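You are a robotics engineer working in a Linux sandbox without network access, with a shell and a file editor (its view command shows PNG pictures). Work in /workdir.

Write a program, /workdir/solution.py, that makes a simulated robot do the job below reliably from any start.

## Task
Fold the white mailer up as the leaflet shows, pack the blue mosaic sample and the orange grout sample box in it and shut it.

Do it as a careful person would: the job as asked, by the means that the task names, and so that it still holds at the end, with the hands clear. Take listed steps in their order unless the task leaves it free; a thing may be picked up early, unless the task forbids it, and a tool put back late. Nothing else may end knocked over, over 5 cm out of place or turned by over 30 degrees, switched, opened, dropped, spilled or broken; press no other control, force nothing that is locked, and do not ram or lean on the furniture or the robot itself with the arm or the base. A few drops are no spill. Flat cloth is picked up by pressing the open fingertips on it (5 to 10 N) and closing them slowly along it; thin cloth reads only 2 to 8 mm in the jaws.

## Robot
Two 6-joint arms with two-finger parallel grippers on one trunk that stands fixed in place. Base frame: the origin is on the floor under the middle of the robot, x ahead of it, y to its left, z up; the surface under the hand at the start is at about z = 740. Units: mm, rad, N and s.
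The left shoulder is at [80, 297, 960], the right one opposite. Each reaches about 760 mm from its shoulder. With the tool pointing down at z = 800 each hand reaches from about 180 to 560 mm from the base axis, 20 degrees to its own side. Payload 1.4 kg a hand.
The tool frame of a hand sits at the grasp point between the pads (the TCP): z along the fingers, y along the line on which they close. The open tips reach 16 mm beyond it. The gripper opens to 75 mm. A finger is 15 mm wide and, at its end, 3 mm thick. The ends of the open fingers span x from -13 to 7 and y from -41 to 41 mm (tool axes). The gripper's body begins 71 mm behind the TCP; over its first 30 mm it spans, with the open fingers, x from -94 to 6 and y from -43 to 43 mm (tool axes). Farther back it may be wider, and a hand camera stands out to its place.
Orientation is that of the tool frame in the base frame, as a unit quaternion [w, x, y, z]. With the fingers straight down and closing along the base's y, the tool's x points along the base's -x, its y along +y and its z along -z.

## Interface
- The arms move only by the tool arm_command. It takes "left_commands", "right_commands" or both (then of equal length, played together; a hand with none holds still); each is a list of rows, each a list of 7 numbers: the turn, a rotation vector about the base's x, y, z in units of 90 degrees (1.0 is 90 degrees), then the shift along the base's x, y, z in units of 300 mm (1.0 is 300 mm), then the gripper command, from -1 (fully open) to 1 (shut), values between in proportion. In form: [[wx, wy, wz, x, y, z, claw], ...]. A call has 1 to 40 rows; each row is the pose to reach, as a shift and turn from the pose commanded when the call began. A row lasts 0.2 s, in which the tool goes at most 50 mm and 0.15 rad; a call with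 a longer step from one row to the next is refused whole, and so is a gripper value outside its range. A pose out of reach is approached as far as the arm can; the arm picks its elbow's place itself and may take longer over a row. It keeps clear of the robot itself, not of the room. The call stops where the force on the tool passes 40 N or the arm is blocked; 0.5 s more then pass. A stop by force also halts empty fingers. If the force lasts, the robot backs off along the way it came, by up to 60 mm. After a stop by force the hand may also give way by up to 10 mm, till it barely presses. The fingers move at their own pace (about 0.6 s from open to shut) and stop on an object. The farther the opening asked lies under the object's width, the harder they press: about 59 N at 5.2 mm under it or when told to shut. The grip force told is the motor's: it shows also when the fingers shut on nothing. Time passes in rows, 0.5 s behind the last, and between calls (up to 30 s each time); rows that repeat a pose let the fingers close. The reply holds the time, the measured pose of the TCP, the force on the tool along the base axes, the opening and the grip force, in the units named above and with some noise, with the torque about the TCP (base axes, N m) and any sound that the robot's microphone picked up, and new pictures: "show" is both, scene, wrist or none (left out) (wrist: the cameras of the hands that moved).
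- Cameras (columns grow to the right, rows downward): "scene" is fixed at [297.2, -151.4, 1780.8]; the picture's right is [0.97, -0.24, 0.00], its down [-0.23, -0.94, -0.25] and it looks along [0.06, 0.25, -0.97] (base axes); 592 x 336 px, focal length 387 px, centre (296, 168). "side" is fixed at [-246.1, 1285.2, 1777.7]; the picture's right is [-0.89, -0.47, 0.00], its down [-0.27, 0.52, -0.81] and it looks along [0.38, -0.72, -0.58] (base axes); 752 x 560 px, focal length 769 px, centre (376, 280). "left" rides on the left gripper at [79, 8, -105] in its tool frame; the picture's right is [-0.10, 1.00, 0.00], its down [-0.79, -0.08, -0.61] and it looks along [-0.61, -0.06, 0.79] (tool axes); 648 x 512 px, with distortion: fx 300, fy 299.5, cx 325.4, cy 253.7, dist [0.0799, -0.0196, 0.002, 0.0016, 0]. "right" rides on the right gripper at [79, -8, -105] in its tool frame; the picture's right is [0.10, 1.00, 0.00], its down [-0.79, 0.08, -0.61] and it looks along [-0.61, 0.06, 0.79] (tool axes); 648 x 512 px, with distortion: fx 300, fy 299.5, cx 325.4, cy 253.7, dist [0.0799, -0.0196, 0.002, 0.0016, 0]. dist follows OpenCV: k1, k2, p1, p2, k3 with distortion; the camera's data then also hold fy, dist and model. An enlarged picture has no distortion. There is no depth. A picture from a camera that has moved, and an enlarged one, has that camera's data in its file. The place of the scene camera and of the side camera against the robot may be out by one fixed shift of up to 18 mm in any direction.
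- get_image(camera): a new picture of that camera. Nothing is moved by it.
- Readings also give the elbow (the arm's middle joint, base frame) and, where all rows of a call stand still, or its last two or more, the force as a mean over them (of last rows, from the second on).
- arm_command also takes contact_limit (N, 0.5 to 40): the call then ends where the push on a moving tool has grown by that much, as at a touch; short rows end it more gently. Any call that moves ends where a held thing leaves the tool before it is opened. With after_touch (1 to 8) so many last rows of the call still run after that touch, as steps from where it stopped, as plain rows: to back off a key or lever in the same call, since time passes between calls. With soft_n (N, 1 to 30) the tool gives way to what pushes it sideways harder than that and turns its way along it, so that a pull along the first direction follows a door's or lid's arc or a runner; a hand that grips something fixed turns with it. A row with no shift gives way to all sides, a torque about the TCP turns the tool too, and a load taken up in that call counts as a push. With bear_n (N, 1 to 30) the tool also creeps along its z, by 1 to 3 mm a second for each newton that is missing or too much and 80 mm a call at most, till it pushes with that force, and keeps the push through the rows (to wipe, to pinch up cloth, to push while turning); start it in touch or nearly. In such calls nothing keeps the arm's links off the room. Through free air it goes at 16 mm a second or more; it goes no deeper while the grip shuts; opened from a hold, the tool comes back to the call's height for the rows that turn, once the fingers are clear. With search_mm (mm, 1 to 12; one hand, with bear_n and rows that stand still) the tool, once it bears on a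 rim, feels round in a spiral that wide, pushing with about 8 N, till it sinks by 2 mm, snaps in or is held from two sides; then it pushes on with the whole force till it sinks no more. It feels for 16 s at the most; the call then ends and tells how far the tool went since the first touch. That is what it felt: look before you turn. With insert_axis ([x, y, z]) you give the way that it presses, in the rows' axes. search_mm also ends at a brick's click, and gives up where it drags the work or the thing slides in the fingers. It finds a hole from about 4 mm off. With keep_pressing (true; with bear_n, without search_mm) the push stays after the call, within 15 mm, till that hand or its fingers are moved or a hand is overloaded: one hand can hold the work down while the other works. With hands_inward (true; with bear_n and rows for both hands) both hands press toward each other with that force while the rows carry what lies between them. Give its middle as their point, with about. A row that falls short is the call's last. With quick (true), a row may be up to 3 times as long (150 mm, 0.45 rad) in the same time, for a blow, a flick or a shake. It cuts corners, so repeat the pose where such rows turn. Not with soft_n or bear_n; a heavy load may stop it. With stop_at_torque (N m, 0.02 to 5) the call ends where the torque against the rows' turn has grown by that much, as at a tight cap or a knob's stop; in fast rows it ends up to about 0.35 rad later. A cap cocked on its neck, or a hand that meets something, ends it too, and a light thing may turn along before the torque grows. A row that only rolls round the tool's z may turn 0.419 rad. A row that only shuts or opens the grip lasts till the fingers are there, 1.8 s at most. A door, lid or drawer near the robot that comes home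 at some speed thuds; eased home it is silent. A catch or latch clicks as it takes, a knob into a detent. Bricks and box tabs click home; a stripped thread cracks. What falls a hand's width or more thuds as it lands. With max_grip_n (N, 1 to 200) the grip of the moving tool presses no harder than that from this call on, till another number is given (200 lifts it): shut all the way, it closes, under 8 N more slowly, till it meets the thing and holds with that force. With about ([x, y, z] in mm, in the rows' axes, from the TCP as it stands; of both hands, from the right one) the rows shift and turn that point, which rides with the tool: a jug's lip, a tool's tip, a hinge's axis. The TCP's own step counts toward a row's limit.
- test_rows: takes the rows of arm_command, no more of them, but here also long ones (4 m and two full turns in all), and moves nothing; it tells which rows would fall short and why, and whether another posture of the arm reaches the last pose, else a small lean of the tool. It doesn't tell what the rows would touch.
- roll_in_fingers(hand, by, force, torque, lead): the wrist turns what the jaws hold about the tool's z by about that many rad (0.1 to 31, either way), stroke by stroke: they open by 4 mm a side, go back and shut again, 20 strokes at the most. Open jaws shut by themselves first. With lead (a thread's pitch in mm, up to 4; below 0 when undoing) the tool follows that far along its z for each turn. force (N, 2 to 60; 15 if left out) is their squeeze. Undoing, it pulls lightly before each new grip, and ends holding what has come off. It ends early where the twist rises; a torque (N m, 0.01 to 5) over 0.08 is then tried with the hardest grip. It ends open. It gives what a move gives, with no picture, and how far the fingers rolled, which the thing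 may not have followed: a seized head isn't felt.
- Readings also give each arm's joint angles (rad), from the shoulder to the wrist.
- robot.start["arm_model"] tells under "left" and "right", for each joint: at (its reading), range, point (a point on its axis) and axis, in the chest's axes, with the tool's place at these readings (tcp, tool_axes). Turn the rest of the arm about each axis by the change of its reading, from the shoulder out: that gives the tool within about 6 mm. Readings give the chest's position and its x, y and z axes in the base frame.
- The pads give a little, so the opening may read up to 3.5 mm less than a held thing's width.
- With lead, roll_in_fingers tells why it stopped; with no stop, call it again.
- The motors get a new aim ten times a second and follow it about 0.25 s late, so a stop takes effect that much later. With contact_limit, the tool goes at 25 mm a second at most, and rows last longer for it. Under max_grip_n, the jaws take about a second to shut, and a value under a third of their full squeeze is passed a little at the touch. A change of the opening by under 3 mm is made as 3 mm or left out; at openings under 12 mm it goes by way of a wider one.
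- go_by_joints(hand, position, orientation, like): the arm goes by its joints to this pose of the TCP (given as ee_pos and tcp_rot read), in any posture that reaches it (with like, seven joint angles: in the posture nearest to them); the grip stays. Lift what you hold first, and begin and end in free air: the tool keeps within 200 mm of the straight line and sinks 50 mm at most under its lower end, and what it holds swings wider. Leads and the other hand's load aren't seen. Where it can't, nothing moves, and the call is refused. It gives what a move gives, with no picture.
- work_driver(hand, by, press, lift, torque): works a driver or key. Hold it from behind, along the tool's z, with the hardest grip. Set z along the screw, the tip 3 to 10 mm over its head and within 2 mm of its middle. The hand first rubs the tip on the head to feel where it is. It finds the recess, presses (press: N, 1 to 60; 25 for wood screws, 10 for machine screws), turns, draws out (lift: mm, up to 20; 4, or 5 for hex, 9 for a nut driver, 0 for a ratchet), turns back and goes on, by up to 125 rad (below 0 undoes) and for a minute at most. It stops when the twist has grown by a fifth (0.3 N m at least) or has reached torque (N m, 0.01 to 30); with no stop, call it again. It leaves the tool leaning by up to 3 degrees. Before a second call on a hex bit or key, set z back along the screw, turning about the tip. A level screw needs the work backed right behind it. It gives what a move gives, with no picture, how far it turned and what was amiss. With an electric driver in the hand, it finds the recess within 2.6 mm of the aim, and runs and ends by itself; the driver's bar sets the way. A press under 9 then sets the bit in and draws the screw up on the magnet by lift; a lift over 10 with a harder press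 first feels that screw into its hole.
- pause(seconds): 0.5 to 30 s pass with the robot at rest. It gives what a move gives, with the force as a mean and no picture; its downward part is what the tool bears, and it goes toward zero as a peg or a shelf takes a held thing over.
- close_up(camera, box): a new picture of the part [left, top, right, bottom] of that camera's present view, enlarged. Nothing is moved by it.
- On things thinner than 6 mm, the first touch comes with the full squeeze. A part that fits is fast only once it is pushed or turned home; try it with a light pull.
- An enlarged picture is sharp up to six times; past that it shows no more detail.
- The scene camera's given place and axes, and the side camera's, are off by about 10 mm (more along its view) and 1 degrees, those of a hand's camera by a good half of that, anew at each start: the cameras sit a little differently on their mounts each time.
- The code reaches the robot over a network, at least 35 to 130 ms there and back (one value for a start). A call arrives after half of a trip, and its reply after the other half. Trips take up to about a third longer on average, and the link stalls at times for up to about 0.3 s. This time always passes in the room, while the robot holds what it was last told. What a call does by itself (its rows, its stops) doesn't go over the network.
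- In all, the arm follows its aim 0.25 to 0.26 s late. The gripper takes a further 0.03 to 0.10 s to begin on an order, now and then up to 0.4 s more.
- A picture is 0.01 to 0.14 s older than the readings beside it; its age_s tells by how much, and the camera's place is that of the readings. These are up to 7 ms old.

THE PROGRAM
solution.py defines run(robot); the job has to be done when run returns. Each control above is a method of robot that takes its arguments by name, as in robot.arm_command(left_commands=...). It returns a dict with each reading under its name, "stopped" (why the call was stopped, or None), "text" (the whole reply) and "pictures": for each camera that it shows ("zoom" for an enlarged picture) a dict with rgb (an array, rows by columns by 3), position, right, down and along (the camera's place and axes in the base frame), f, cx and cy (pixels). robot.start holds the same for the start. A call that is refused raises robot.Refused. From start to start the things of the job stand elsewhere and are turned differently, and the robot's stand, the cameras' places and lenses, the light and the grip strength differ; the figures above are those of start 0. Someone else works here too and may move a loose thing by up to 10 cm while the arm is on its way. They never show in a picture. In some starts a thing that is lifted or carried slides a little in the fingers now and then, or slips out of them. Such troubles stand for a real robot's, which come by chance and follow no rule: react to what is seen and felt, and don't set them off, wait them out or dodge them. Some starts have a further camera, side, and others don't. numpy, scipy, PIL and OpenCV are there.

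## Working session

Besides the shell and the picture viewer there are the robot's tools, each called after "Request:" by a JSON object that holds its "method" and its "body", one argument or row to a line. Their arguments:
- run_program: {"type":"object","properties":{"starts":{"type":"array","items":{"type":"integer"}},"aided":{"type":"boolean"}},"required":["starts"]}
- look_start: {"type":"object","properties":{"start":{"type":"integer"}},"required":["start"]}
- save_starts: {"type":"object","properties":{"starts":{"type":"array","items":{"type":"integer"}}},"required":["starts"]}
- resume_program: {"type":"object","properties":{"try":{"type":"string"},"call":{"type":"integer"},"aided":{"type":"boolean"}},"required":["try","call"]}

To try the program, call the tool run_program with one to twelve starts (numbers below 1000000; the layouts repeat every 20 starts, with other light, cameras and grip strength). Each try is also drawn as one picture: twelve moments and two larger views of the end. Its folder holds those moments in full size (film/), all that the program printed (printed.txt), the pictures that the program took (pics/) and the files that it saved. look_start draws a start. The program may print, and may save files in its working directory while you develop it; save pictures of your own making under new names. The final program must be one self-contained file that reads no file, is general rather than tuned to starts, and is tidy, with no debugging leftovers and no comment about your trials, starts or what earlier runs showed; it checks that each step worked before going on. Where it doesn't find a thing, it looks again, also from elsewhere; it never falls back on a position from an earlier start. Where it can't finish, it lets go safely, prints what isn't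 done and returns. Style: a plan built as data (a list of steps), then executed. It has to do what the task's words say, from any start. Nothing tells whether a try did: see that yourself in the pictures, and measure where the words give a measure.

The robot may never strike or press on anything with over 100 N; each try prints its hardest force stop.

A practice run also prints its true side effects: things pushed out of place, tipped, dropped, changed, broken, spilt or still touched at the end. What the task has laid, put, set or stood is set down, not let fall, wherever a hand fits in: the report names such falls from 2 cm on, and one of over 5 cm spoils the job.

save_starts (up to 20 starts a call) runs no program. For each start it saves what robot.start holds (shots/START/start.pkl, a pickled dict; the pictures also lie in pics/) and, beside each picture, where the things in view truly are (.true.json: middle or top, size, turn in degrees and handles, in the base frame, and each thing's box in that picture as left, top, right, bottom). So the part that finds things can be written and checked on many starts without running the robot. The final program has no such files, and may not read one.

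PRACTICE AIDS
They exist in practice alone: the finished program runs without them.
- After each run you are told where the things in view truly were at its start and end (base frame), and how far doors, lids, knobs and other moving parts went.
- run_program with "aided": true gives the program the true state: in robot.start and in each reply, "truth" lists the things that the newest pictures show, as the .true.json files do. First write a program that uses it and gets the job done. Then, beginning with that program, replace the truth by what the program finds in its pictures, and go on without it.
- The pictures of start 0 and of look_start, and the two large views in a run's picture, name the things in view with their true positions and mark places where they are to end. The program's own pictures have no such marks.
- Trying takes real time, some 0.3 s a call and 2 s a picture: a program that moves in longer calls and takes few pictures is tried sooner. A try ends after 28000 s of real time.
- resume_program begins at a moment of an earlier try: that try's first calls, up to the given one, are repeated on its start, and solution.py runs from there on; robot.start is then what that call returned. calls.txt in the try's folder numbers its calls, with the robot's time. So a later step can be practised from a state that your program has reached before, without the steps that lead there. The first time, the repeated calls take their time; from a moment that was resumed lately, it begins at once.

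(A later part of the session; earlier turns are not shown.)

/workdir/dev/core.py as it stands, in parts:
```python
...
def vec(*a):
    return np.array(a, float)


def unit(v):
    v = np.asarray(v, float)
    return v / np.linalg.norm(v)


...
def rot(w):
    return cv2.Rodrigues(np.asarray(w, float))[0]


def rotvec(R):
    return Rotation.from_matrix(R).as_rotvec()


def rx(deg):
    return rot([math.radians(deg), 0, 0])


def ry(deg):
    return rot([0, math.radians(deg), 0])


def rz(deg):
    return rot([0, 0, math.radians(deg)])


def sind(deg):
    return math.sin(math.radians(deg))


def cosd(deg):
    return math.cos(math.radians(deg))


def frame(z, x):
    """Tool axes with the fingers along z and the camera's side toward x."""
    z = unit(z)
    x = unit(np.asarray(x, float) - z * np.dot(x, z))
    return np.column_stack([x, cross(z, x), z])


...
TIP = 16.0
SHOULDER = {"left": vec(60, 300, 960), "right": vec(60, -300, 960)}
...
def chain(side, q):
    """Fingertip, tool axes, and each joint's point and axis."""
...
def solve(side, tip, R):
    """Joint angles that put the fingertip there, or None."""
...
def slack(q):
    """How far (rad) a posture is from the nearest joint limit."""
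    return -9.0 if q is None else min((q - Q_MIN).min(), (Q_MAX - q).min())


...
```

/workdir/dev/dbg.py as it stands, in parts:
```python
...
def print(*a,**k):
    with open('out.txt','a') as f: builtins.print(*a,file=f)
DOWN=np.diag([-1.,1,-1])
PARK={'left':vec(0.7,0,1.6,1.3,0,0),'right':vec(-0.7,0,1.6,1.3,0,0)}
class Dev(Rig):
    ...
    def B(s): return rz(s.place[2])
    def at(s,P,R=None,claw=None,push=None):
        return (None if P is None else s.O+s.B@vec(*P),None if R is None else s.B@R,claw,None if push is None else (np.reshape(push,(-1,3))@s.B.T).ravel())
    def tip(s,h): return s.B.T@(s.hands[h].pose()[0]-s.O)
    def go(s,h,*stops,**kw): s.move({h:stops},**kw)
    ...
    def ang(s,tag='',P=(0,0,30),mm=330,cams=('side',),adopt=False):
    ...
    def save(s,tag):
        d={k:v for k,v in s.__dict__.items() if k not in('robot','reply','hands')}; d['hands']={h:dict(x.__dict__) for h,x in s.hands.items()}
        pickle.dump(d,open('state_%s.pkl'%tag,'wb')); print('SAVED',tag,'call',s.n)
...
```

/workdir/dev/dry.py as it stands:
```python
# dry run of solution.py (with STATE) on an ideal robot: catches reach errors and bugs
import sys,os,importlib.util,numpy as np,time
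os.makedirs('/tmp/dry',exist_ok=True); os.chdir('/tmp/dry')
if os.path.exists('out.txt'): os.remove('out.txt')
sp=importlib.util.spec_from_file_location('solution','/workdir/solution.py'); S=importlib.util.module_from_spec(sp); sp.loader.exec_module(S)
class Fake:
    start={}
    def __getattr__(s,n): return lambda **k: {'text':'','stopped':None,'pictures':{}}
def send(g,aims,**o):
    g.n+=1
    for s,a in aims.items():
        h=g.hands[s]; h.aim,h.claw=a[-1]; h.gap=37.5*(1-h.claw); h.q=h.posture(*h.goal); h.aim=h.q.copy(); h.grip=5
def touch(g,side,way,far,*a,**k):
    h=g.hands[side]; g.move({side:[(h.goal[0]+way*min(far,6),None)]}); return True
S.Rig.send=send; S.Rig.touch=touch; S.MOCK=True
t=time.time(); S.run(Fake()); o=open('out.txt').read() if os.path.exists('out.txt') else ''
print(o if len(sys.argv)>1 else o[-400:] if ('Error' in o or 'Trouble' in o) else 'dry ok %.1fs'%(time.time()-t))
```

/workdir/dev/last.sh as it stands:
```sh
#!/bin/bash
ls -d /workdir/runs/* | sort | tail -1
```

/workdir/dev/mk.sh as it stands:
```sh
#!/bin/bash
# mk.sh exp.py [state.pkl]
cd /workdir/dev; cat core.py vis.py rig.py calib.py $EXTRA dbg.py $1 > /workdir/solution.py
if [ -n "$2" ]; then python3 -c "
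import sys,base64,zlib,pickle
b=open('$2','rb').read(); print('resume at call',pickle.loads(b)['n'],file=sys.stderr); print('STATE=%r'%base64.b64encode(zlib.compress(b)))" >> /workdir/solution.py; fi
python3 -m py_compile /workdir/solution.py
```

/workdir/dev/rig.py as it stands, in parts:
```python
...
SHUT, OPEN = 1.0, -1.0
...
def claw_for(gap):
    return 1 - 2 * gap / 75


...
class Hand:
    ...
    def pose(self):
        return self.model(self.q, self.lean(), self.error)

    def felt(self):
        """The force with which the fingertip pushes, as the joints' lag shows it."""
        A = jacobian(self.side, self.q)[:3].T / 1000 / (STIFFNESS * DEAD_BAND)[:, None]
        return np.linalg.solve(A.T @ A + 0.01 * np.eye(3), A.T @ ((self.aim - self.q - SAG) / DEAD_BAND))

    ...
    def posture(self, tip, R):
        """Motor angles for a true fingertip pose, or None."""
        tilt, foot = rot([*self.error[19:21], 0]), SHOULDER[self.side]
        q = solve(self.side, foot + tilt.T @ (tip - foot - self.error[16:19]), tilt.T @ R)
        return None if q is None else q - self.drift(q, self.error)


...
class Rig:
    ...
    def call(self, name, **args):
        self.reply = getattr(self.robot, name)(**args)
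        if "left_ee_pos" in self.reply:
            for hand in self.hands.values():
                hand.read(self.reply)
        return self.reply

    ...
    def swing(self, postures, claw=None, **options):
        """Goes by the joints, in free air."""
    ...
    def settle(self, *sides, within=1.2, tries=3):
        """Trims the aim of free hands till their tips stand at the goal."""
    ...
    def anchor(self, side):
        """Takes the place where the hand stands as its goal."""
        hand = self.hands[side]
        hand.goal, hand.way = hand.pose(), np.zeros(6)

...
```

Request:
{"method": "resume_program", "body": {
  "try": "013_start3",
  "call": 33,
  "aided": true
}}

```text
start 3: the program ran to its end; ended at 100 s after 11 calls; force stops 0; side effects: sample mailer is still touched; picture: runs/020_start3/film.png
truly, at the start (base frame, mm): white mailer middle [397.0, 145.0, 741.0], turned -91.0 degrees; blue mosaic sample middle [439.0, -185.0, 760.0], turned -83.0 degrees; white mailer inside top [401.0, 145.0, 743.0], turned -91.0 degrees; orange grout sample box middle [528.0, -176.0, 761.0], turned -88.0 degrees; white mailer front wall middle [302.0, 147.0, 741.0], turned to 0.0 degrees (shut 90.0, open 0.0); white mailer left front ear middle [305.0, 275.0, 741.0], turned to -0.0 degrees (shut 90.0, open 0.0); white mailer left outer wall middle [400.0, 280.0, 741.0], turned to 0.0 degrees (shut 90.0, open 0.0); white mailer left wall top middle [400.0, 314.0, 741.0], turned to 0.0 degrees (shut 90.0, open 0.0); white mailer back wall middle [493.0, 143.0, 741.0], turned to -0.0 degrees (shut 90.0, open 0.0); white mailer left back ear middle [494.0, 271.0, 741.0], turned to 0.0 degrees (shut 90.0, open 0.0); white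 mailer right front ear middle [300.0, 18.0, 741.0], turned to -0.0 degrees (shut 90.0, open 0.0); white mailer left inner wall middle [401.0, 349.0, 741.0], turned to 0.0 degrees (shut 90.0, open 0.0); white mailer right outer wall middle [394.0, 10.0, 741.0], turned to 0.0 degrees (shut 90.0, open 0.0); blue work shorts middle [514.0, -368.0, 772.0], its own corners (two of the hem, then the upper outer ends) [[554.0, -320.0, 741.0], [444.0, -340.0, 741.0], [427.0, -317.0, 766.0], [557.0, -277.0, 745.0]], the middle of its top edge [429.0, -360.0, 785.0], 20% lying open; white mailer right wall top middle [393.0, -25.0, 741.0], turned to 0.0 degrees (shut 90.0, open 0.0); white mailer right back ear middle [489.0, 14.0, 741.0], turned to 0.0 degrees (shut 90.0, open 0.0)
truly, at the end (base frame, mm): white mailer middle [398.0, 144.0, 742.0], turned -91.0 degrees; blue mosaic sample middle [439.0, -185.0, 760.0], turned -83.0 degrees; white mailer inside top [402.0, 144.0, 743.0], turned -91.0 degrees; orange grout sample box middle [528.0, -176.0, 761.0], turned -88.0 degrees; white mailer front wall middle [303.0, 146.0, 742.0], turned to 0.1 degrees (shut 90.0, open 0.0); white mailer left front ear middle [307.0, 275.0, 742.0], turned to 0.0 degrees (shut 90.0, open 0.0); white mailer left outer wall middle [401.0, 279.0, 742.0], turned to 0.1 degrees (shut 90.0, open 0.0); white mailer left wall top middle [402.0, 314.0, 742.0], turned to -0.0 degrees (shut 90.0, open 0.0); white mailer right front ear middle [302.0, 18.0, 742.0], turned to 0.0 degrees (shut 90.0, open 0.0); white mailer left inner wall middle [402.0, 348.0, 742.0], turned to -0.0 degrees (shut 90.0, open 0.0); white mailer back wall middle [494.0, 142.0, 742.0], turned to 0.0 degrees (shut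 90.0, open 0.0); white mailer left back ear middle [495.0, 271.0, 742.0], turned to 0.0 degrees (shut 90.0, open 0.0); white mailer right outer wall middle [396.0, 9.0, 742.0], turned to 0.0 degrees (shut 90.0, open 0.0); white mailer right wall top middle [395.0, -26.0, 742.0], turned to 0.0 degrees (shut 90.0, open 0.0); white mailer right back ear middle [490.0, 14.0, 742.0], turned to 0.0 degrees (shut 90.0, open 0.0); white mailer right inner wall middle [394.0, -60.0, 742.0], turned to 0.0 degrees (shut 90.0, open 0.0)
truly, parts that move: white mailer front wall turns from 90 (shut) to 0 (open) degrees: 0 at the start, 0 to 6.3 on the way, 0.1 at the end; white mailer left front ear turns from 90 (shut) to 0 (open) degrees: -0 at the start, -0 to -0 on the way, 0 at the end; white mailer left outer wall turns from 90 (shut) to 0 (open) degrees: 0 at the start, 0 to 0.2 on the way, 0.1 at the end; white mailer left wall top turns from 90 (shut) to 0 (open) degrees: 0 at the start, 0 to 0 on the way, -0 at the end; white mailer back wall turns from 90 (shut) to 0 (open) degrees: -0 at the start, -0 to -0 on the way, 0 at the end; white mailer left back ear turns from 90 (shut) to 0 (open) degrees: 0 at the start, 0 to 0 on the way, 0 at the end; white mailer right front ear turns from 90 (shut) to 0 (open) degrees: -0 at the start, -0 to -0 on the way, 0 at the end; white mailer left inner wall turns from 90 (shut) to 0 (open) degrees: 0 at the start, 0 to 0 on the way, -0 at the end
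```

```bash
cd /workdir; cat $(dev/last.sh)/out.txt; ls $(dev/last.sh)/pics/*left.png
```

```text
34 0 outer [-129.4   49.     0.7] inner [-54.9  49.1   3.3] tilt 2.0 gap 74.6 grip 0.0 F [ -2.2  -0.5 -13.1] [ 3.   0.6 13.3]
35 close outer [-127.4   48.1    1.5] inner [-61.   48.1   3.5] tilt 1.7 gap 66.4 grip 4.4 F [ -2.3  -1.1 -11.2] [ 2.2  1.1 12.6]
36 a-4 outer [-126.5   48.5    8. ] inner [-60.5  48.5   3.4] tilt -3.9 gap 66.2 grip 3.6 F [ -3.   -0.2 -17. ] [-1.5 -1.  15.9]
37  box (array([ 1., -1.,  0.]), 742.0, 0) FW=6
SAVED a4 call 37
38 a-16 outer [-120.4   48.3   20.3] inner [-59.9  48.2   3.2] tilt -15.6 gap 62.9 grip 0.1 F [ -2.9  -0.4 -15.4] [-0.2  1.1 15.2]
39  box (array([ 1., -1.,  0.]), 742.0, 0) 
SAVED a16 call 39
42  box (array([ 1., -1.,  0.]), 742.0, 0) 
44  box (array([ 1., -1.,  0.]), 742.0, 0) 
/workdir/runs/020_start3/pics/048_left.png
/workdir/runs/020_start3/pics/056_left.png
```

```bash
cd /workdir/dev; cat > e7.py <<'EOF'
DN=vec(0,0,-1)
def exp(g):
    Y=50; x=g.hands['left']
    def RL(a): return frame([sind(a),0,-cosd(a)],[0,1,0])
    def mid(P,a,gap): return vec(*P)-vec(cosd(a),0,sind(a))*gap/2   # P inner tip
    def W(ni,no,a=0,gap=75): return [0,0,-ni-no,0,(ni-no)*gap/2*cosd(a),0]
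    def rep(t):
        y=g.B.T@x.pose()[1][:,1]; y*=np.sign(y[0]); print(g.n,t,'outer',g.tip('left')-y*x.gap/2,'inner',g.tip('left')+y*x.gap/2,'tilt %.1f'%np.degrees(y[2]),'gap',x.gap,'grip',x.grip,'F',g.B.T@x.felt(),x.force)
    g.go('left',g.at(None,push=W(24,0)),rest=1); rep('0'); c=66
    g.go('left',g.at(None,claw=claw_for(c)),rest=3); rep('close')
    P=g.tip('left')+vec(cosd(2),0,sind(2))*x.gap/2; gap=x.gap
    for a in range(-1,-47,-3):
        if x.grip<7.5:
            c-=3.2; g.go('left',g.at(None,claw=claw_for(c)),rest=2); rep('close')
        g.go('left',g.at(mid(P+[0,0,0.02*-a],a,x.gap),RL(a),push=W(24,-2,a,gap)),turn=1); rep('a%d'%a)
        if x.grip<1: break
        if a%9==8: g.ang(); g.save('a%d'%-a)
    g.call('get_image',camera='left')
    g.go('left',g.at(None,claw=OPEN),rest=3); g.ang(); g.call('pause',seconds=10); g.ang()
EOF
./mk.sh e7.py ../runs/013_start3/state_a.pkl; python3 dry.py
```

```text
~~~~~~^^^^^^^^^^^^^^^^
  File "/workdir/solution.py", line 313, in move
    aims = {s: self.aims_along(s, stops, step, turn) for s, stops in paths.items()}
               ~~~~~~~~~~~~~~~^^^^^^^^^^^^^^^^^^^^^^
  File "/workdir/solution.py", line 303, in aims_along
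    raise Trouble("the %s hand cannot reach %s" % (side, np.round(tip)))
solution.Trouble: the left hand cannot reach [336. 199. 751.]

resume at call 33
```

Request:
{"method": "resume_program", "body": {
  "try": "013_start3",
  "call": 33,
  "aided": true
}}

```text
start 3: the program ran to its end; ended at 105 s after 14 calls; force stops 0; side effects: sample mailer is still touched; sample mailer front is still touched; picture: runs/021_start3/film.png
truly, at the start (base frame, mm): white mailer middle [397.0, 145.0, 741.0], turned -91.0 degrees; blue mosaic sample middle [439.0, -185.0, 760.0], turned -83.0 degrees; white mailer inside top [401.0, 145.0, 743.0], turned -91.0 degrees; orange grout sample box middle [528.0, -176.0, 761.0], turned -88.0 degrees; white mailer front wall middle [302.0, 147.0, 741.0], turned to 0.0 degrees (shut 90.0, open 0.0); white mailer left front ear middle [305.0, 275.0, 741.0], turned to -0.0 degrees (shut 90.0, open 0.0); white mailer left outer wall middle [400.0, 280.0, 741.0], turned to 0.0 degrees (shut 90.0, open 0.0); white mailer left wall top middle [400.0, 314.0, 741.0], turned to 0.0 degrees (shut 90.0, open 0.0); white mailer back wall middle [493.0, 143.0, 741.0], turned to -0.0 degrees (shut 90.0, open 0.0); white mailer left back ear middle [494.0, 271.0, 741.0], turned to 0.0 degrees (shut 90.0, open 0.0); white mailer right front ear middle [300.0, 18.0, 741.0], turned to -0.0 degrees (shut 90.0, open 0.0); white mailer left inner wall middle [401.0, 349.0, 741.0], turned to 0.0 degrees (shut 90.0, open 0.0); white mailer right outer wall middle [394.0, 10.0, 741.0], turned to 0.0 degrees (shut 90.0, open 0.0); blue work shorts middle [514.0, -368.0, 772.0], its own corners (two of the hem, then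 the upper outer ends) [[554.0, -320.0, 741.0], [444.0, -340.0, 741.0], [427.0, -317.0, 766.0], [557.0, -277.0, 745.0]], the middle of its top edge [429.0, -360.0, 785.0], 20% lying open; white mailer right wall top middle [393.0, -25.0, 741.0], turned to 0.0 degrees (shut 90.0, open 0.0); white mailer right back ear middle [489.0, 14.0, 741.0], turned to 0.0 degrees (shut 90.0, open 0.0)
truly, at the end (base frame, mm): white mailer middle [399.0, 144.0, 742.0], turned -91.0 degrees; blue mosaic sample middle [439.0, -185.0, 760.0], turned -83.0 degrees; white mailer inside top [403.0, 144.0, 743.0], turned -91.0 degrees; orange grout sample box middle [528.0, -176.0, 761.0], turned -88.0 degrees; white mailer front wall middle [304.0, 146.0, 741.0], turned to 0.0 degrees (shut 90.0, open 0.0); white mailer left front ear middle [308.0, 275.0, 741.0], turned to 0.0 degrees (shut 90.0, open 0.0); white mailer left outer wall middle [402.0, 279.0, 742.0], turned to 0.0 degrees (shut 90.0, open 0.0); white mailer left wall top middle [403.0, 314.0, 742.0], turned to -0.0 degrees (shut 90.0, open 0.0); white mailer left inner wall middle [403.0, 348.0, 742.0], turned to -0.0 degrees (shut 90.0, open 0.0); white mailer right front ear middle [302.0, 17.0, 742.0], turned to 0.0 degrees (shut 90.0, open 0.0); white mailer back wall middle [495.0, 142.0, 742.0], turned to -0.0 degrees (shut 90.0, open 0.0); white mailer left back ear middle [496.0, 271.0, 742.0], turned to -0.0 degrees (shut 90.0, open 0.0); white mailer right outer wall middle [396.0, 9.0, 742.0], turned to 0.1 degrees (shut 90.0, open 0.0); white mailer right wall top middle [396.0, -26.0, 742.0], turned to 0.0 degrees (shut 90.0, open 0.0); white mailer right back ear middle [491.0, 13.0, 742.0], turned to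 0.0 degrees (shut 90.0, open 0.0); white mailer right inner wall middle [395.0, -60.0, 742.0], turned to 0.0 degrees (shut 90.0, open 0.0)
truly, parts that move: white mailer front wall turns from 90 (shut) to 0 (open) degrees: 0 at the start, 0 to 9.5 on the way, 0 at the end; white mailer left front ear turns from 90 (shut) to 0 (open) degrees: -0 at the start, -0 to -0 on the way, 0 at the end; white mailer left outer wall turns from 90 (shut) to 0 (open) degrees: 0 at the start, 0 to 0.1 on the way, 0 at the end; white mailer left wall top turns from 90 (shut) to 0 (open) degrees: 0 at the start, 0 to 0 on the way, -0 at the end; white mailer back wall turns from 90 (shut) to 0 (open) degrees: -0 at the start, -0 to -0 on the way, -0 at the end; white mailer left back ear turns from 90 (shut) to 0 (open) degrees: 0 at the start, 0 to 0 on the way, -0 at the end; white mailer right front ear turns from 90 (shut) to 0 (open) degrees: -0 at the start, -0 to -0 on the way, 0 at the end; white mailer left inner wall turns from 90 (shut) to 0 (open) degrees: 0 at the start, 0 to 0 on the way, -0 at the end
```

```bash
cd /workdir; cat $(dev/last.sh)/out.txt; ls $(dev/last.sh)/pics/*left.png
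```

```text
34 0 outer [-131.    47.8    0.3] inner [-56.5  47.2   2.6] tilt 1.8 gap 74.6 grip 0.0 F [ -3.1  -0.4 -19.9] [ 4.1  1.2 17.7]
35 close outer [-128.2   47.6    1. ] inner [-60.5  47.3   3. ] tilt 1.7 gap 67.8 grip 7.8 F [ -3.4  -1.2 -16.7] [ 2.5  1.5 17.8]
36 a-1 outer [-128.2   48.4    3.6] inner [-60.5  48.3   2.6] tilt -0.9 gap 67.7 grip 7.5 F [ -3.9  -0.2 -23.5] [-1.4 -1.2 22.1]
37  box (array([ 1., -1.,  0.]), 742.0, 0) FW=3
SAVED a1 call 37
38 a-4 outer [-127.    48.1    7.7] inner [-59.6  48.    2.8] tilt -4.2 gap 67.5 grip 6.4 F [ -3.8  -0.3 -23.4] [-0.8  0.4 21.6]
39 close outer [-127.5   47.     6.5] inner [-63.8  46.7   2.4] tilt -3.7 gap 63.8 grip 6.7 F [ -3.8  -1.1 -19.7] [ 0.6 -0.5 19. ]
40 a-7 outer [-125.3   47.    10.4] inner [-62.2  46.8   2.3] tilt -7.3 gap 63.7 grip 5.5 F [ -3.8   0.  -23.1] [-1.6 -0.7 22.5]
41 close outer [-123.4   47.3   10.2] inner [-64.6  47.4   2.5] tilt -7.4 gap 59.4 grip 0.0 F [ -2.9  -0.8 -19.7] [ 0.6  0.3 19.6]
42 a-10 outer [-122.1   47.4   13.5] inner [-63.8  47.5   2.2] tilt -10.9 gap 59.4 grip 0.1 F [ -3.5  -0.2 -21.8] [-0.8 -0.6 21.9]
45  box (array([ 2., -1.,  0.]), 742.0, 0) 
47  box (array([ 2., -1.,  0.]), 742.0, 0) 
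/workdir/runs/021_start3/pics/048_left.png
/workdir/runs/021_start3/pics/060_left.png
```

```bash
cd /workdir/dev; cat > e7.py <<'EOF'
DN=vec(0,0,-1)
def exp(g):
    Y=50; x=g.hands['left']
    def RL(a): return frame([sind(a),0,-cosd(a)],[0,1,0])
    def mid(P,a,gap): return vec(*P)-vec(cosd(a),0,sind(a))*gap/2   # P inner tip
    def W(ni,no,a=0,gap=75,fx=6): return [fx,0,-ni-no,0,(ni-no)*gap/2*cosd(a)-fx*gap/2*sind(a),0]
    def rep(t):
        y=g.B.T@x.pose()[1][:,1]; y*=np.sign(y[0]); print(g.n,t,'outer',g.tip('left')-y*x.gap/2,'inner',g.tip('left')+y*x.gap/2,'tilt %.1f'%np.degrees(y[2]),'gap',x.gap,'grip',x.grip,'F',g.B.T@x.felt(),x.force)
    g.go('left',g.at(None,push=W(22,0)),rest=1); rep('0'); c=65
    g.go('left',g.at(None,claw=claw_for(c)),rest=3); rep('close')
    P=g.tip('left')+vec(cosd(2),0,sind(2))*x.gap/2; gap=x.gap
    for a in range(-1,-35,-3):
        g.go('left',g.at(mid(P+[0,0,0.02*-a],a,x.gap),RL(a),push=W(22,-2,a,gap,5)),turn=1); rep('a%d'%a)
        if x.grip<1: break
        if a%9==8: g.ang(); g.save('a%d'%-a)
    g.ang(); g.call('get_image',camera='left'); g.save('end')
    g.go('left',g.at(None,claw=OPEN),rest=3); g.ang(); g.call('pause',seconds=10); g.ang()
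EOF
./mk.sh e7.py ../runs/013_start3/state_a.pkl; python3 dry.py
```

```text
dry ok 0.1sresume at call 33
```

Request:
{"method": "resume_program", "body": {
  "try": "013_start3",
  "call": 33,
  "aided": true
}}

```text
start 3: the program ran to its end; ended at 103 s after 13 calls; force stops 0; side effects: sample mailer is still touched; picture: runs/022_start3/film.png
truly, at the start (base frame, mm): white mailer middle [397.0, 145.0, 741.0], turned -91.0 degrees; blue mosaic sample middle [439.0, -185.0, 760.0], turned -83.0 degrees; white mailer inside top [401.0, 145.0, 743.0], turned -91.0 degrees; orange grout sample box middle [528.0, -176.0, 761.0], turned -88.0 degrees; white mailer front wall middle [302.0, 147.0, 741.0], turned to 0.0 degrees (shut 90.0, open 0.0); white mailer left front ear middle [305.0, 275.0, 741.0], turned to -0.0 degrees (shut 90.0, open 0.0); white mailer left outer wall middle [400.0, 280.0, 741.0], turned to 0.0 degrees (shut 90.0, open 0.0); white mailer left wall top middle [400.0, 314.0, 741.0], turned to 0.0 degrees (shut 90.0, open 0.0); white mailer back wall middle [493.0, 143.0, 741.0], turned to -0.0 degrees (shut 90.0, open 0.0); white mailer left back ear middle [494.0, 271.0, 741.0], turned to 0.0 degrees (shut 90.0, open 0.0); white mailer right front ear middle [300.0, 18.0, 741.0], turned to -0.0 degrees (shut 90.0, open 0.0); white mailer left inner wall middle [401.0, 349.0, 741.0], turned to 0.0 degrees (shut 90.0, open 0.0); white mailer right outer wall middle [394.0, 10.0, 741.0], turned to 0.0 degrees (shut 90.0, open 0.0); blue work shorts middle [514.0, -368.0, 772.0], its own corners (two of the hem, then the upper outer ends) [[554.0, -320.0, 741.0], [444.0, -340.0, 741.0], [427.0, -317.0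, 766.0], [557.0, -277.0, 745.0]], the middle of its top edge [429.0, -360.0, 785.0], 20% lying open; white mailer right wall top middle [393.0, -25.0, 741.0], turned to 0.0 degrees (shut 90.0, open 0.0); white mailer right back ear middle [489.0, 14.0, 741.0], turned to 0.0 degrees (shut 90.0, open 0.0)
truly, at the end (base frame, mm): white mailer middle [401.0, 144.0, 742.0], turned -91.0 degrees; blue mosaic sample middle [439.0, -185.0, 760.0], turned -83.0 degrees; white mailer inside top [405.0, 144.0, 743.0], turned -91.0 degrees; orange grout sample box middle [528.0, -176.0, 761.0], turned -88.0 degrees; white mailer front wall middle [305.0, 146.0, 742.0], turned to 0.1 degrees (shut 90.0, open 0.0); white mailer left front ear middle [309.0, 275.0, 742.0], turned to 0.2 degrees (shut 90.0, open 0.0); white mailer left outer wall middle [403.0, 279.0, 742.0], turned to 0.1 degrees (shut 90.0, open 0.0); white mailer left wall top middle [404.0, 314.0, 742.0], turned to -0.0 degrees (shut 90.0, open 0.0); white mailer right front ear middle [304.0, 18.0, 742.0], turned to 0.2 degrees (shut 90.0, open 0.0); white mailer left inner wall middle [405.0, 348.0, 742.0], turned to -0.0 degrees (shut 90.0, open 0.0); white mailer back wall middle [496.0, 142.0, 742.0], turned to -0.0 degrees (shut 90.0, open 0.0); white mailer left back ear middle [497.0, 271.0, 742.0], turned to 0.0 degrees (shut 90.0, open 0.0); white mailer right outer wall middle [398.0, 9.0, 742.0], turned to 0.1 degrees (shut 90.0, open 0.0); white mailer right wall top middle [397.0, -26.0, 742.0], turned to -0.0 degrees (shut 90.0, open 0.0); white mailer right back ear middle [492.0, 14.0, 742.0], turned to 0.0 degrees (shut 90.0, open 0.0); white mailer right inner wall middle [396.0, -60.0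, 742.0], turned to -0.0 degrees (shut 90.0, open 0.0)
truly, parts that move: white mailer front wall turns from 90 (shut) to 0 (open) degrees: 0 at the start, 0 to 9.6 on the way, 0.1 at the end; white mailer left front ear turns from 90 (shut) to 0 (open) degrees: -0 at the start, -0 to 0.2 on the way, 0.2 at the end; white mailer left outer wall turns from 90 (shut) to 0 (open) degrees: 0 at the start, 0 to 0.1 on the way, 0.1 at the end; white mailer left wall top turns from 90 (shut) to 0 (open) degrees: 0 at the start, 0 to 0 on the way, -0 at the end; white mailer back wall turns from 90 (shut) to 0 (open) degrees: -0 at the start, -0 to -0 on the way, -0 at the end; white mailer left back ear turns from 90 (shut) to 0 (open) degrees: 0 at the start, 0 to 0 on the way, 0 at the end; white mailer right front ear turns from 90 (shut) to 0 (open) degrees: -0 at the start, -0 to 0.2 on the way, 0.2 at the end; white mailer left inner wall turns from 90 (shut) to 0 (open) degrees: 0 at the start, 0 to 0 on the way, -0 at the end
```

```bash
cd /workdir; cat $(dev/last.sh)/out.txt; ls $(dev/last.sh)/pics/*left.png
```

```text
34 0 outer [-126.7   48.5    0.6] inner [-51.8  48.4   4.2] tilt 2.8 gap 75.0 grip 0.0 F [  2.7  -0.8 -16.9] [-1.8  1.7 16.3]
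35 close outer [-123.4   47.     1.1] inner [-58.   46.7   4.1] tilt 2.6 gap 65.4 grip 3.0 F [  1.9  -1.  -14.6] [-2.2  1.2 14.6]
36 a-1 outer [-123.3   47.9    4.3] inner [-57.9  47.6   3.2] tilt -1.0 gap 65.4 grip 2.6 F [  1.4  -0.3 -20.9] [-6.  -0.7 19.5]
37  box (array([ 3., -1.,  0.]), 742.0, 0) FW=4
SAVED a1 call 37
38 a-4 outer [-122.6   47.7    7.4] inner [-57.4  47.5   3.2] tilt -3.7 gap 65.3 grip 1.7 F [  1.3  -0.1 -21.6] [-5.7  1.  19.3]
39 a-7 outer [-122.3   47.9   11. ] inner [-57.5  47.6   3.2] tilt -6.9 gap 65.3 grip 1.6 F [  1.3  -0.4 -20.3] [-7.5 -0.4 19.2]
40 a-10 outer [-120.3   47.5   13.7] inner [-56.8  47.3   3.2] tilt -9.4 gap 64.3 grip 0.0 F [  1.2  -0.4 -19.7] [-6.6  0.4 19.5]
41  box (array([ 3., -1.,  0.]), 742.0, 0) 
SAVED end call 42
44  box (array([ 3., -1.,  0.]), 742.0, 0) 
46  box (array([ 4., -1.,  0.]), 742.0, 0) 
/workdir/runs/022_start3/pics/048_left.png
/workdir/runs/022_start3/pics/058_left.png
```

```bash
cd /workdir/dev; python3 - <<'EOF'
import pickle,numpy as np
d=pickle.load(open('../runs/013_start3/state_a.pkl','rb')); L=pickle.load(open('../runs/019_start3/log.pkl','rb'))
h=d['hands']['left']; h['q'],h['aim']=L[4]['left'][:2]; h['claw']=1-2*63/75; h['gap']=63.8; d['n']=41
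pickle.dump(d,open('../runs/019_start3/state_x.pkl','wb'))
EOF
cat > e9.py <<'EOF'
DN=vec(0,0,-1)
def exp(g):
    x=g.hands['right']; Y=-75
    RR=frame([0.8,0.35,-0.75],[0.4,-1,0])
    g.swing({'right':x.posture(*g.at([-150,Y-20,70],RR)[:2])},SHUT)
    g.go('right',g.at([-138,Y,10],RR)); g.settle('right'); g.go('right',g.at([-112,Y,8],RR),step=6); g.rep('right'); g.ang()
    g.go('right',g.at([-112,Y,17],RR),step=6); g.rep('right'); g.ang()
    g.anchor('left'); RL=frame([0,0,-1],[0,1,0])
    g.go('left',g.at(None,claw=OPEN,push=[0,0,0])); g.go('left',g.at(g.tip('left')+[10,0,35]),g.at([10,50,50],RL),g.at([10,50,10],RL)); g.settle('left'); g.touch('left',DN,15,4); g.go('left',g.at(None,push=[0,0,-10])); g.rep('left'); g.ang()
    g.save('a')
    def arc(a,r=50): return g.at([-63-r*cosd(a)-3*sind(a),Y,1.5+r*sind(a)-3*cosd(a)],RR)
    cur=20
    for top in (30,45,60,90,110):
        g.go('right',*[arc(a) for a in range(cur,top+1,5)],rest=2); g.rep('right','top%d'%top); g.ang()
        cur=max(10,top-55)
        g.go('right',*[arc(a) for a in range(top,cur-1,-5)],rest=2); g.rep('right','back%d'%cur); g.ang()
    g.call('pause',seconds=10); g.ang();  g.call('pause',seconds=30); g.ang(); g.save('b')
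EOF
./mk.sh e9.py ../runs/019_start3/state_x.pkl; python3 dry.py
```

```text
dry ok 0.1sresume at call 41
```

Request:
{"method": "resume_program", "body": {
  "try": "019_start3",
  "call": 41,
  "aided": true
}}

```text
start 3: the program ran to its end; ended at 93 s after 1 calls; force stops 0; side effects: sample mailer is still touched; sample mailer front is still touched; picture: runs/023_start3/film.png
truly, at the start (base frame, mm): white mailer middle [397.0, 145.0, 741.0], turned -91.0 degrees; blue mosaic sample middle [439.0, -185.0, 760.0], turned -83.0 degrees; white mailer inside top [401.0, 145.0, 743.0], turned -91.0 degrees; orange grout sample box middle [528.0, -176.0, 761.0], turned -88.0 degrees; white mailer front wall middle [302.0, 147.0, 741.0], turned to 0.0 degrees (shut 90.0, open 0.0); white mailer left front ear middle [305.0, 275.0, 741.0], turned to -0.0 degrees (shut 90.0, open 0.0); white mailer left outer wall middle [400.0, 280.0, 741.0], turned to 0.0 degrees (shut 90.0, open 0.0); white mailer left wall top middle [400.0, 314.0, 741.0], turned to 0.0 degrees (shut 90.0, open 0.0); white mailer back wall middle [493.0, 143.0, 741.0], turned to -0.0 degrees (shut 90.0, open 0.0); white mailer left back ear middle [494.0, 271.0, 741.0], turned to 0.0 degrees (shut 90.0, open 0.0); white mailer right front ear middle [300.0, 18.0, 741.0], turned to -0.0 degrees (shut 90.0, open 0.0); white mailer left inner wall middle [401.0, 349.0, 741.0], turned to 0.0 degrees (shut 90.0, open 0.0); white mailer right outer wall middle [394.0, 10.0, 741.0], turned to 0.0 degrees (shut 90.0, open 0.0); blue work shorts middle [514.0, -368.0, 772.0], its own corners (two of the hem, then the upper outer ends) [[554.0, -320.0, 741.0], [444.0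, -340.0, 741.0], [427.0, -317.0, 766.0], [557.0, -277.0, 745.0]], the middle of its top edge [429.0, -360.0, 785.0], 20% lying open; white mailer right wall top middle [393.0, -25.0, 741.0], turned to 0.0 degrees (shut 90.0, open 0.0); white mailer right back ear middle [489.0, 14.0, 741.0], turned to 0.0 degrees (shut 90.0, open 0.0)
truly, at the end (base frame, mm): white mailer middle [398.0, 144.0, 741.0], turned -91.0 degrees; blue mosaic sample middle [439.0, -185.0, 760.0], turned -83.0 degrees; white mailer inside top [402.0, 144.0, 743.0], turned -91.0 degrees; orange grout sample box middle [528.0, -176.0, 761.0], turned -88.0 degrees; white mailer front wall middle [305.0, 146.0, 752.0], turned to 19.0 degrees (shut 90.0, open 0.0); white mailer left front ear middle [309.0, 275.0, 751.0], turned to 0.0 degrees (shut 90.0, open 0.0); white mailer right front ear middle [303.0, 18.0, 751.0], turned to 0.1 degrees (shut 90.0, open 0.0); white mailer left outer wall middle [401.0, 279.0, 742.0], turned to 0.0 degrees (shut 90.0, open 0.0); white mailer left wall top middle [402.0, 314.0, 742.0], turned to -0.0 degrees (shut 90.0, open 0.0); white mailer right outer wall middle [395.0, 9.0, 742.0], turned to 0.2 degrees (shut 90.0, open 0.0); white mailer right wall top middle [395.0, -26.0, 742.0], turned to 0.0 degrees (shut 90.0, open 0.0); white mailer right inner wall middle [394.0, -60.0, 742.0], turned to 0.0 degrees (shut 90.0, open 0.0); white mailer left inner wall middle [403.0, 348.0, 742.0], turned to -0.0 degrees (shut 90.0, open 0.0); white mailer back wall middle [494.0, 142.0, 742.0], turned to -0.0 degrees (shut 90.0, open 0.0); white mailer left back ear middle [495.0, 271.0, 742.0], turned to -0.0 degrees (shut 90.0, open 0.0); white mailer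 right back ear middle [490.0, 14.0, 742.0], turned to 0.1 degrees (shut 90.0, open 0.0)
truly, parts that move: white mailer front wall turns from 90 (shut) to 0 (open) degrees: 0 at the start, 0 to 19 on the way, 19 at the end; white mailer left front ear turns from 90 (shut) to 0 (open) degrees: -0 at the start, -0 to -0 on the way, 0 at the end; white mailer left outer wall turns from 90 (shut) to 0 (open) degrees: 0 at the start, 0 to 0 on the way, 0 at the end; white mailer left wall top turns from 90 (shut) to 0 (open) degrees: 0 at the start, 0 to 0 on the way, -0 at the end; white mailer back wall turns from 90 (shut) to 0 (open) degrees: -0 at the start, -0 to -0 on the way, -0 at the end; white mailer left back ear turns from 90 (shut) to 0 (open) degrees: 0 at the start, 0 to 0 on the way, -0 at the end; white mailer right front ear turns from 90 (shut) to 0 (open) degrees: -0 at the start, -0 to 0.1 on the way, 0.1 at the end; white mailer left inner wall turns from 90 (shut) to 0 (open) degrees: 0 at the start, 0 to 0 on the way, -0 at the end
```

```bash
cd /workdir; cat $(dev/last.sh)/out.txt | cut -c1-260
```

```text
TEXT 42 ["right hand out of reach, approached as far as the arm can: row 20 (row 20: the arm would meet the robot's body; short by 9.0 mm and 0.035 rad)"]
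s: [0.483, 0.606, 0.0, 1.998, 0.775, 1.457, -1.152]
left_elbow: [210.9, 221.1, 1177.0]
right_ee_pos: [279.4, 24.0, 817.3]
right_tcp_rot: [-0.3, 0.743, -0.561, 0.209]
right_ft_force: [0.3, 0.4, 1.6]
right_torque: [0.01, 0.1, 0.02]
right_finger_gap: 0.0
right_grip_force: 38.8
right_joint angles: [1.279, 0.483, 0.0, 2.169, 0.002, 2.164, -0.719]
right_elbow: [100.9, -163.1, 1193.9]
right hand out of reach, approached as far as the arm can: row 20 (row 20: the arm would meet the robot's body; short by 9.0 mm and 0.035 rad)
right joints allow a turn about the tool's z of: [0.698, 0.0]
chest position: [-0.5, -0.3, 960.0]
chest axes: [[1.0, 0.0, 0.0003], [0.0, 1.0, 0.0002], [-0.0003, -0.0002, 1.0]]
```

```bash
cd /workdir/dev; sed -i 's/RR=frame(\[0.8,0.35,-0.75\],\[0.4,-1,0\])/RR=frame([0.5,0.55,-0.7],[0.7,-1,0])/; s/\[-150,Y-20,70\]/[-135,Y-20,70]/; s/\[-138,Y,10\]/[-132,Y,9]/; s/\[-112,Y,8\]/[-116,Y,7]/; s/\[-112,Y,17\]/[-112,Y,13]/' e9.py; ./mk.sh e9.py ../runs/019_start3/state_x.pkl; python3 dry.py
```

```text
dry ok 0.1sresume at call 41
```

Request:
{"method": "resume_program", "body": {
  "try": "019_start3",
  "call": 41,
  "aided": true
}}

```text
start 3: the program ran to its end; ended at 93 s after 1 calls; force stops 0; side effects: sample mailer is still touched; sample mailer front is still touched; picture: runs/024_start3/film.png
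truly, at the start (base frame, mm): white mailer middle [397.0, 145.0, 741.0], turned -91.0 degrees; blue mosaic sample middle [439.0, -185.0, 760.0], turned -83.0 degrees; white mailer inside top [401.0, 145.0, 743.0], turned -91.0 degrees; orange grout sample box middle [528.0, -176.0, 761.0], turned -88.0 degrees; white mailer front wall middle [302.0, 147.0, 741.0], turned to 0.0 degrees (shut 90.0, open 0.0); white mailer left front ear middle [305.0, 275.0, 741.0], turned to -0.0 degrees (shut 90.0, open 0.0); white mailer left outer wall middle [400.0, 280.0, 741.0], turned to 0.0 degrees (shut 90.0, open 0.0); white mailer left wall top middle [400.0, 314.0, 741.0], turned to 0.0 degrees (shut 90.0, open 0.0); white mailer back wall middle [493.0, 143.0, 741.0], turned to -0.0 degrees (shut 90.0, open 0.0); white mailer left back ear middle [494.0, 271.0, 741.0], turned to 0.0 degrees (shut 90.0, open 0.0); white mailer right front ear middle [300.0, 18.0, 741.0], turned to -0.0 degrees (shut 90.0, open 0.0); white mailer left inner wall middle [401.0, 349.0, 741.0], turned to 0.0 degrees (shut 90.0, open 0.0); white mailer right outer wall middle [394.0, 10.0, 741.0], turned to 0.0 degrees (shut 90.0, open 0.0); blue work shorts middle [514.0, -368.0, 772.0], its own corners (two of the hem, then the upper outer ends) [[554.0, -320.0, 741.0], [444.0, -340.0, 741.0], [427.0, -317.0, 766.0], [557.0, -277.0, 745.0]], the middle of its top edge [429.0, -360.0, 785.0], 20% lying open; white mailer right wall top middle [393.0, -25.0, 741.0], turned to 0.0 degrees (shut 90.0, open 0.0); white mailer right back ear middle [489.0, 14.0, 741.0], turned to 0.0 degrees (shut 90.0, open 0.0)
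truly, at the end (base frame, mm): white mailer middle [398.0, 144.0, 741.0], turned -91.0 degrees; blue mosaic sample middle [439.0, -185.0, 760.0], turned -83.0 degrees; white mailer inside top [402.0, 144.0, 743.0], turned -91.0 degrees; orange grout sample box middle [528.0, -176.0, 761.0], turned -88.0 degrees; white mailer front wall middle [305.0, 146.0, 752.0], turned to 19.0 degrees (shut 90.0, open 0.0); white mailer right front ear middle [303.0, 18.0, 751.0], turned to 0.1 degrees (shut 90.0, open 0.0); white mailer left front ear middle [309.0, 275.0, 751.0], turned to 0.0 degrees (shut 90.0, open 0.0); white mailer left outer wall middle [401.0, 279.0, 742.0], turned to 0.0 degrees (shut 90.0, open 0.0); white mailer right outer wall middle [395.0, 9.0, 742.0], turned to 0.2 degrees (shut 90.0, open 0.0); white mailer right wall top middle [395.0, -26.0, 742.0], turned to 0.0 degrees (shut 90.0, open 0.0); white mailer left wall top middle [402.0, 314.0, 742.0], turned to -0.0 degrees (shut 90.0, open 0.0); white mailer right inner wall middle [394.0, -60.0, 742.0], turned to 0.0 degrees (shut 90.0, open 0.0); white mailer left inner wall middle [403.0, 348.0, 742.0], turned to -0.0 degrees (shut 90.0, open 0.0); white mailer back wall middle [494.0, 142.0, 742.0], turned to -0.0 degrees (shut 90.0, open 0.0); white mailer left back ear middle [495.0, 271.0, 742.0], turned to -0.0 degrees (shut 90.0, open 0.0); white mailer right back ear middle [490.0, 14.0, 742.0], turned to 0.1 degrees (shut 90.0, open 0.0)
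truly, parts that move: white mailer front wall turns from 90 (shut) to 0 (open) degrees: 0 at the start, 0 to 19 on the way, 19 at the end; white mailer left front ear turns from 90 (shut) to 0 (open) degrees: -0 at the start, -0 to -0 on the way, 0 at the end; white mailer left outer wall turns from 90 (shut) to 0 (open) degrees: 0 at the start, 0 to 0 on the way, 0 at the end; white mailer left wall top turns from 90 (shut) to 0 (open) degrees: 0 at the start, 0 to 0 on the way, -0 at the end; white mailer back wall turns from 90 (shut) to 0 (open) degrees: -0 at the start, -0 to -0 on the way, -0 at the end; white mailer left back ear turns from 90 (shut) to 0 (open) degrees: 0 at the start, 0 to 0 on the way, -0 at the end; white mailer right front ear turns from 90 (shut) to 0 (open) degrees: -0 at the start, -0 to 0.1 on the way, 0.1 at the end; white mailer left inner wall turns from 90 (shut) to 0 (open) degrees: 0 at the start, 0 to 0 on the way, -0 at the end
```

```bash
cd /workdir; cat $(dev/last.sh)/out.txt | cut -c1-260
```

```text
TEXT 42 ["right hand out of reach, approached as far as the arm can: row 22 (row 22: the arm would meet the robot's body; short by 8.0 mm and 0.035 rad)"]
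83, 0.606, 0.0, 1.998, 0.777, 1.457, -1.152]
left_elbow: [210.9, 221.1, 1177.0]
right_ee_pos: [292.3, 22.5, 816.0]
right_tcp_rot: [-0.342, 0.817, -0.454, 0.098]
right_ft_force: [0.3, 0.0, 2.1]
right_torque: [-0.01, 0.12, 0.03]
right_finger_gap: 0.0
right_grip_force: 38.8
right_joint angles: [1.14, 0.358, 0.0, 2.395, -0.307, 1.805, -1.072]
right_elbow: [106.9, -198.1, 1206.9]
right hand out of reach, approached as far as the arm can: row 22 (row 22: the arm would meet the robot's body; short by 8.0 mm and 0.035 rad)
right joints allow a turn about the tool's z of: [1.571, -0.524]
chest position: [-0.5, -0.3, 960.0]
chest axes: [[1.0, 0.0, 0.0003], [0.0, 1.0, 0.0002], [-0.0003, -0.0002, 1.0]]
```

```bash
cd /workdir/dev; cat > e10.py <<'EOF'
def rows_of(side,q0,qs):
    p0,R0,_,_=chain(side,q0); rows=[]
    for q in qs:
        p,R,_,_=chain(side,q); rows.append([*map(float,rotvec(R@R0.T)/(math.pi/2)),*map(float,(p-p0-TIP*(R-R0)[:,2])/300),1.0])
    return rows
def exp(g):
    import time
    g.swing(PARK,SHUT); x=g.hands['right']
    R=frame([0.3,0.3,-1],[0,-1,0])
    qs=[solve('right',vec(a,-50,z),R) for z in (780,820) for a in ([350,300,275,250,225,200,175,200,225,250,275,300])]
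    print([round(slack(q),2) for q in qs])
    r=g.robot.test_rows(right_commands=rows_of('right',x.aim,qs)); print(r)
    print(g.robot.start.keys()); 
EOF
./mk.sh e10.py ../runs/007_start3/state_cal.pkl; python3 dry.py
```

```text
dry ok 0.0sresume at call 20
```

Request:
{"method": "resume_program", "body": {
  "try": "007_start3",
  "call": 20
}}

```text
start 3: the program ran to its end; ended at 67 s after 2 calls; force stops 0; side effects: none; picture: runs/025_start3/film.png
truly, at the start (base frame, mm): white mailer middle [397.0, 145.0, 741.0], turned -91.0 degrees; blue mosaic sample middle [439.0, -185.0, 760.0], turned -83.0 degrees; white mailer inside top [401.0, 145.0, 743.0], turned -91.0 degrees; orange grout sample box middle [528.0, -176.0, 761.0], turned -88.0 degrees; white mailer front wall middle [302.0, 147.0, 741.0], turned to 0.0 degrees (shut 90.0, open 0.0); white mailer left front ear middle [305.0, 275.0, 741.0], turned to -0.0 degrees (shut 90.0, open 0.0); white mailer left outer wall middle [400.0, 280.0, 741.0], turned to 0.0 degrees (shut 90.0, open 0.0); white mailer left wall top middle [400.0, 314.0, 741.0], turned to 0.0 degrees (shut 90.0, open 0.0); white mailer back wall middle [493.0, 143.0, 741.0], turned to -0.0 degrees (shut 90.0, open 0.0); white mailer left back ear middle [494.0, 271.0, 741.0], turned to 0.0 degrees (shut 90.0, open 0.0); white mailer right front ear middle [300.0, 18.0, 741.0], turned to -0.0 degrees (shut 90.0, open 0.0); white mailer left inner wall middle [401.0, 349.0, 741.0], turned to 0.0 degrees (shut 90.0, open 0.0); white mailer right outer wall middle [394.0, 10.0, 741.0], turned to 0.0 degrees (shut 90.0, open 0.0); blue work shorts middle [514.0, -368.0, 772.0], its own corners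 (two of the hem, then the upper outer ends) [[554.0, -320.0, 741.0], [444.0, -340.0, 741.0], [427.0, -317.0, 766.0], [557.0, -277.0, 745.0]], the middle of its top edge [429.0, -360.0, 785.0], 20% lying open; white mailer right wall top middle [393.0, -25.0, 741.0], turned to 0.0 degrees (shut 90.0, open 0.0); white mailer right back ear middle [489.0, 14.0, 741.0], turned to 0.0 degrees (shut 90.0, open 0.0)
truly, at the end (base frame, mm): white mailer middle [397.0, 145.0, 741.0], turned -91.0 degrees; blue mosaic sample middle [439.0, -185.0, 760.0], turned -83.0 degrees; white mailer inside top [401.0, 145.0, 743.0], turned -91.0 degrees; orange grout sample box middle [528.0, -176.0, 761.0], turned -88.0 degrees; white mailer left inner wall middle [401.0, 349.0, 741.0], turned to 0.0 degrees (shut 90.0, open 0.0); white mailer left front ear middle [305.0, 275.0, 741.0], turned to -0.0 degrees (shut 90.0, open 0.0); white mailer left wall top middle [400.0, 314.0, 741.0], turned to 0.0 degrees (shut 90.0, open 0.0); white mailer left outer wall middle [400.0, 280.0, 741.0], turned to 0.0 degrees (shut 90.0, open 0.0); blue work shorts middle [514.0, -368.0, 772.0], its own corners (two of the hem, then the upper outer ends) [[554.0, -320.0, 741.0], [444.0, -340.0, 741.0], [427.0, -317.0, 766.0], [557.0, -277.0, 745.0]], the middle of its top edge [429.0, -360.0, 785.0], 20% lying open; white mailer left back ear middle [494.0, 271.0, 741.0], turned to 0.0 degrees (shut 90.0, open 0.0); white mailer front wall middle [302.0, 147.0, 741.0], turned to 0.0 degrees (shut 90.0, open 0.0)
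truly, parts that move: white mailer front wall turns from 90 (shut) to 0 (open) degrees: 0 at the start, 0 to 0 on the way, 0 at the end; white mailer left front ear turns from 90 (shut) to 0 (open) degrees: -0 at the start, -0 to -0 on the way, -0 at the end; white mailer left outer wall turns from 90 (shut) to 0 (open) degrees: 0 at the start, 0 to 0 on the way, 0 at the end; white mailer left wall top turns from 90 (shut) to 0 (open) degrees: 0 at the start, 0 to 0 on the way, 0 at the end; white mailer back wall turns from 90 (shut) to 0 (open) degrees: -0 at the start, -0 to -0 on the way, -0 at the end; white mailer left back ear turns from 90 (shut) to 0 (open) degrees: 0 at the start, 0 to 0 on the way, 0 at the end; white mailer right front ear turns from 90 (shut) to 0 (open) degrees: -0 at the start, -0 to -0 on the way, -0 at the end; white mailer left inner wall turns from 90 (shut) to 0 (open) degrees: 0 at the start, 0 to 0 on the way, 0 at the end
```

```bash
cd /workdir; cat $(dev/last.sh)/out.txt | cut -c1-2500
```

```text
[np.float64(0.9), np.float64(0.75), np.float64(0.69), np.float64(0.64), np.float64(0.59), np.float64(0.56), np.float64(0.53), np.float64(0.56), np.float64(0.59), np.float64(0.64), np.float64(0.69), np.float64(0.75), np.float64(0.95), np.float64(0.81), np.float64(0.75), np.float64(0.7), np.float64(0.66), np.float64(0.62), np.float64(0.6), np.float64(0.62), np.float64(0.66), np.float64(0.7), np.float64(0.75), np.float64(0.81)]
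{'stopped': None, 'text': "right hand would fall short: row 6, 7, 8, 19 (row 6: the arm would meet the robot's body; short by 26.0 mm and 0.0 rad; another posture of the arm reaches the last pose)", 'right hand would fall short': "row 6, 7, 8, 19 (row 6: the arm would meet the robot's body; short by 26.0 mm and 0.0 rad; another posture of the arm reaches the last pose)", 'pictures': {}}
dict_keys(['stopped', 'text', 't', 'left_ee_pos', 'left_tcp_rot', 'left_ft_force', 'left_torque', 'left_finger_gap', 'left_grip_force', 'left_joint angles', 'left_elbow', 'right_ee_pos', 'right_tcp_rot', 'right_ft_force', 'right_torque', 'right_finger_gap', 'right_grip_force', 'right_joint angles', 'right_elbow', 'chest position', 'chest axes', '2.32 times; it has an f, cx and cy of its own', 'pictures', 'arm_model'])
```

```bash
cd /workdir/dev; cat > e10.py <<'EOF'
import re
def rows_of(side,q0,qs):
    p0,R0,_,_=chain(side,q0); rows=[]
    for q in qs:
        p,R,_,_=chain(side,q); rows.append([*map(float,rotvec(R@R0.T)/(math.pi/2)),*map(float,(p-p0-TIP*(R-R0)[:,2])/300),1.0])
    return rows
def walk(side,rng,lo,hi,n=36):
    while True:
        p=rng.uniform(lo,hi); R=rz(np.degrees(np.arctan2(*(p-SHOULDER[side])[1::-1])))@ry(rng.uniform(-75,35))@rx(rng.uniform(-60,60))@rz(rng.uniform(-110,110))@DOWN
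        q=solve(side,p,R)
        if slack(q)>0.05: break
    out=[q]
    while len(out)<n:
        p2=p+unit(rng.normal(size=3))*rng.uniform(30,80); R2=rot(unit(rng.normal(size=3))*rng.uniform(.1,.3))@R
        if (p2<lo).any() or (p2>hi).any() or R2[2,2]>-0.15: continue
        q=solve(side,p2,R2)
        if slack(q)>0.05: out.append(q); p,R=p2,R2
    return out
def bad(r,side):
    t=r.get(side+' hand would fall short')
    if not t: return [],''
    head=t.split('(')[0]; rows=[]
    for m in re.finditer(r'(\d+)(?:\s*(?:-|to)\s*(\d+))?',head): rows+=list(range(int(m[1]),int(m[2] or m[1])+1))
    return rows,t
def exp(g):
    g.swing({'left':vec(1.3,0,1.6,1.3,0,0),'right':vec(-1.3,0,1.6,1.3,0,0)},OPEN); rng=np.random.default_rng(0); D=[]
    for k in range(420):
        if k<110: W={'right':walk('right',rng,vec(130,-330,745),vec(330,200,900))}
        elif k<170: W={'left':walk('left',rng,vec(130,-200,745),vec(330,450,900))}
        else:
            c=vec(rng.uniform(380,480),rng.uniform(-50,150),0); W={'left':walk('left',rng,c+[-80,-60,745],c+[80,130,850]),'right':walk('right',rng,c+[-80,-130,745],c+[80,60,850])}
        try: r=g.robot.test_rows(**{s+'_commands':[a[:6]+[-1.0 if k%2 else 1.0] for a in rows_of(s,g.hands[s].aim,W[s])] for s in W})
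        except Exception as e: print(k,str(e)[:100]); continue
        D.append((k,W,{s:bad(r,s) for s in W},r['text']))
    pickle.dump(D,open('probe.pkl','wb'))
EOF
./mk.sh e10.py ../runs/007_start3/state_cal.pkl; python3 dry.py
```

```text
dry ok 5.9sresume at call 20
```

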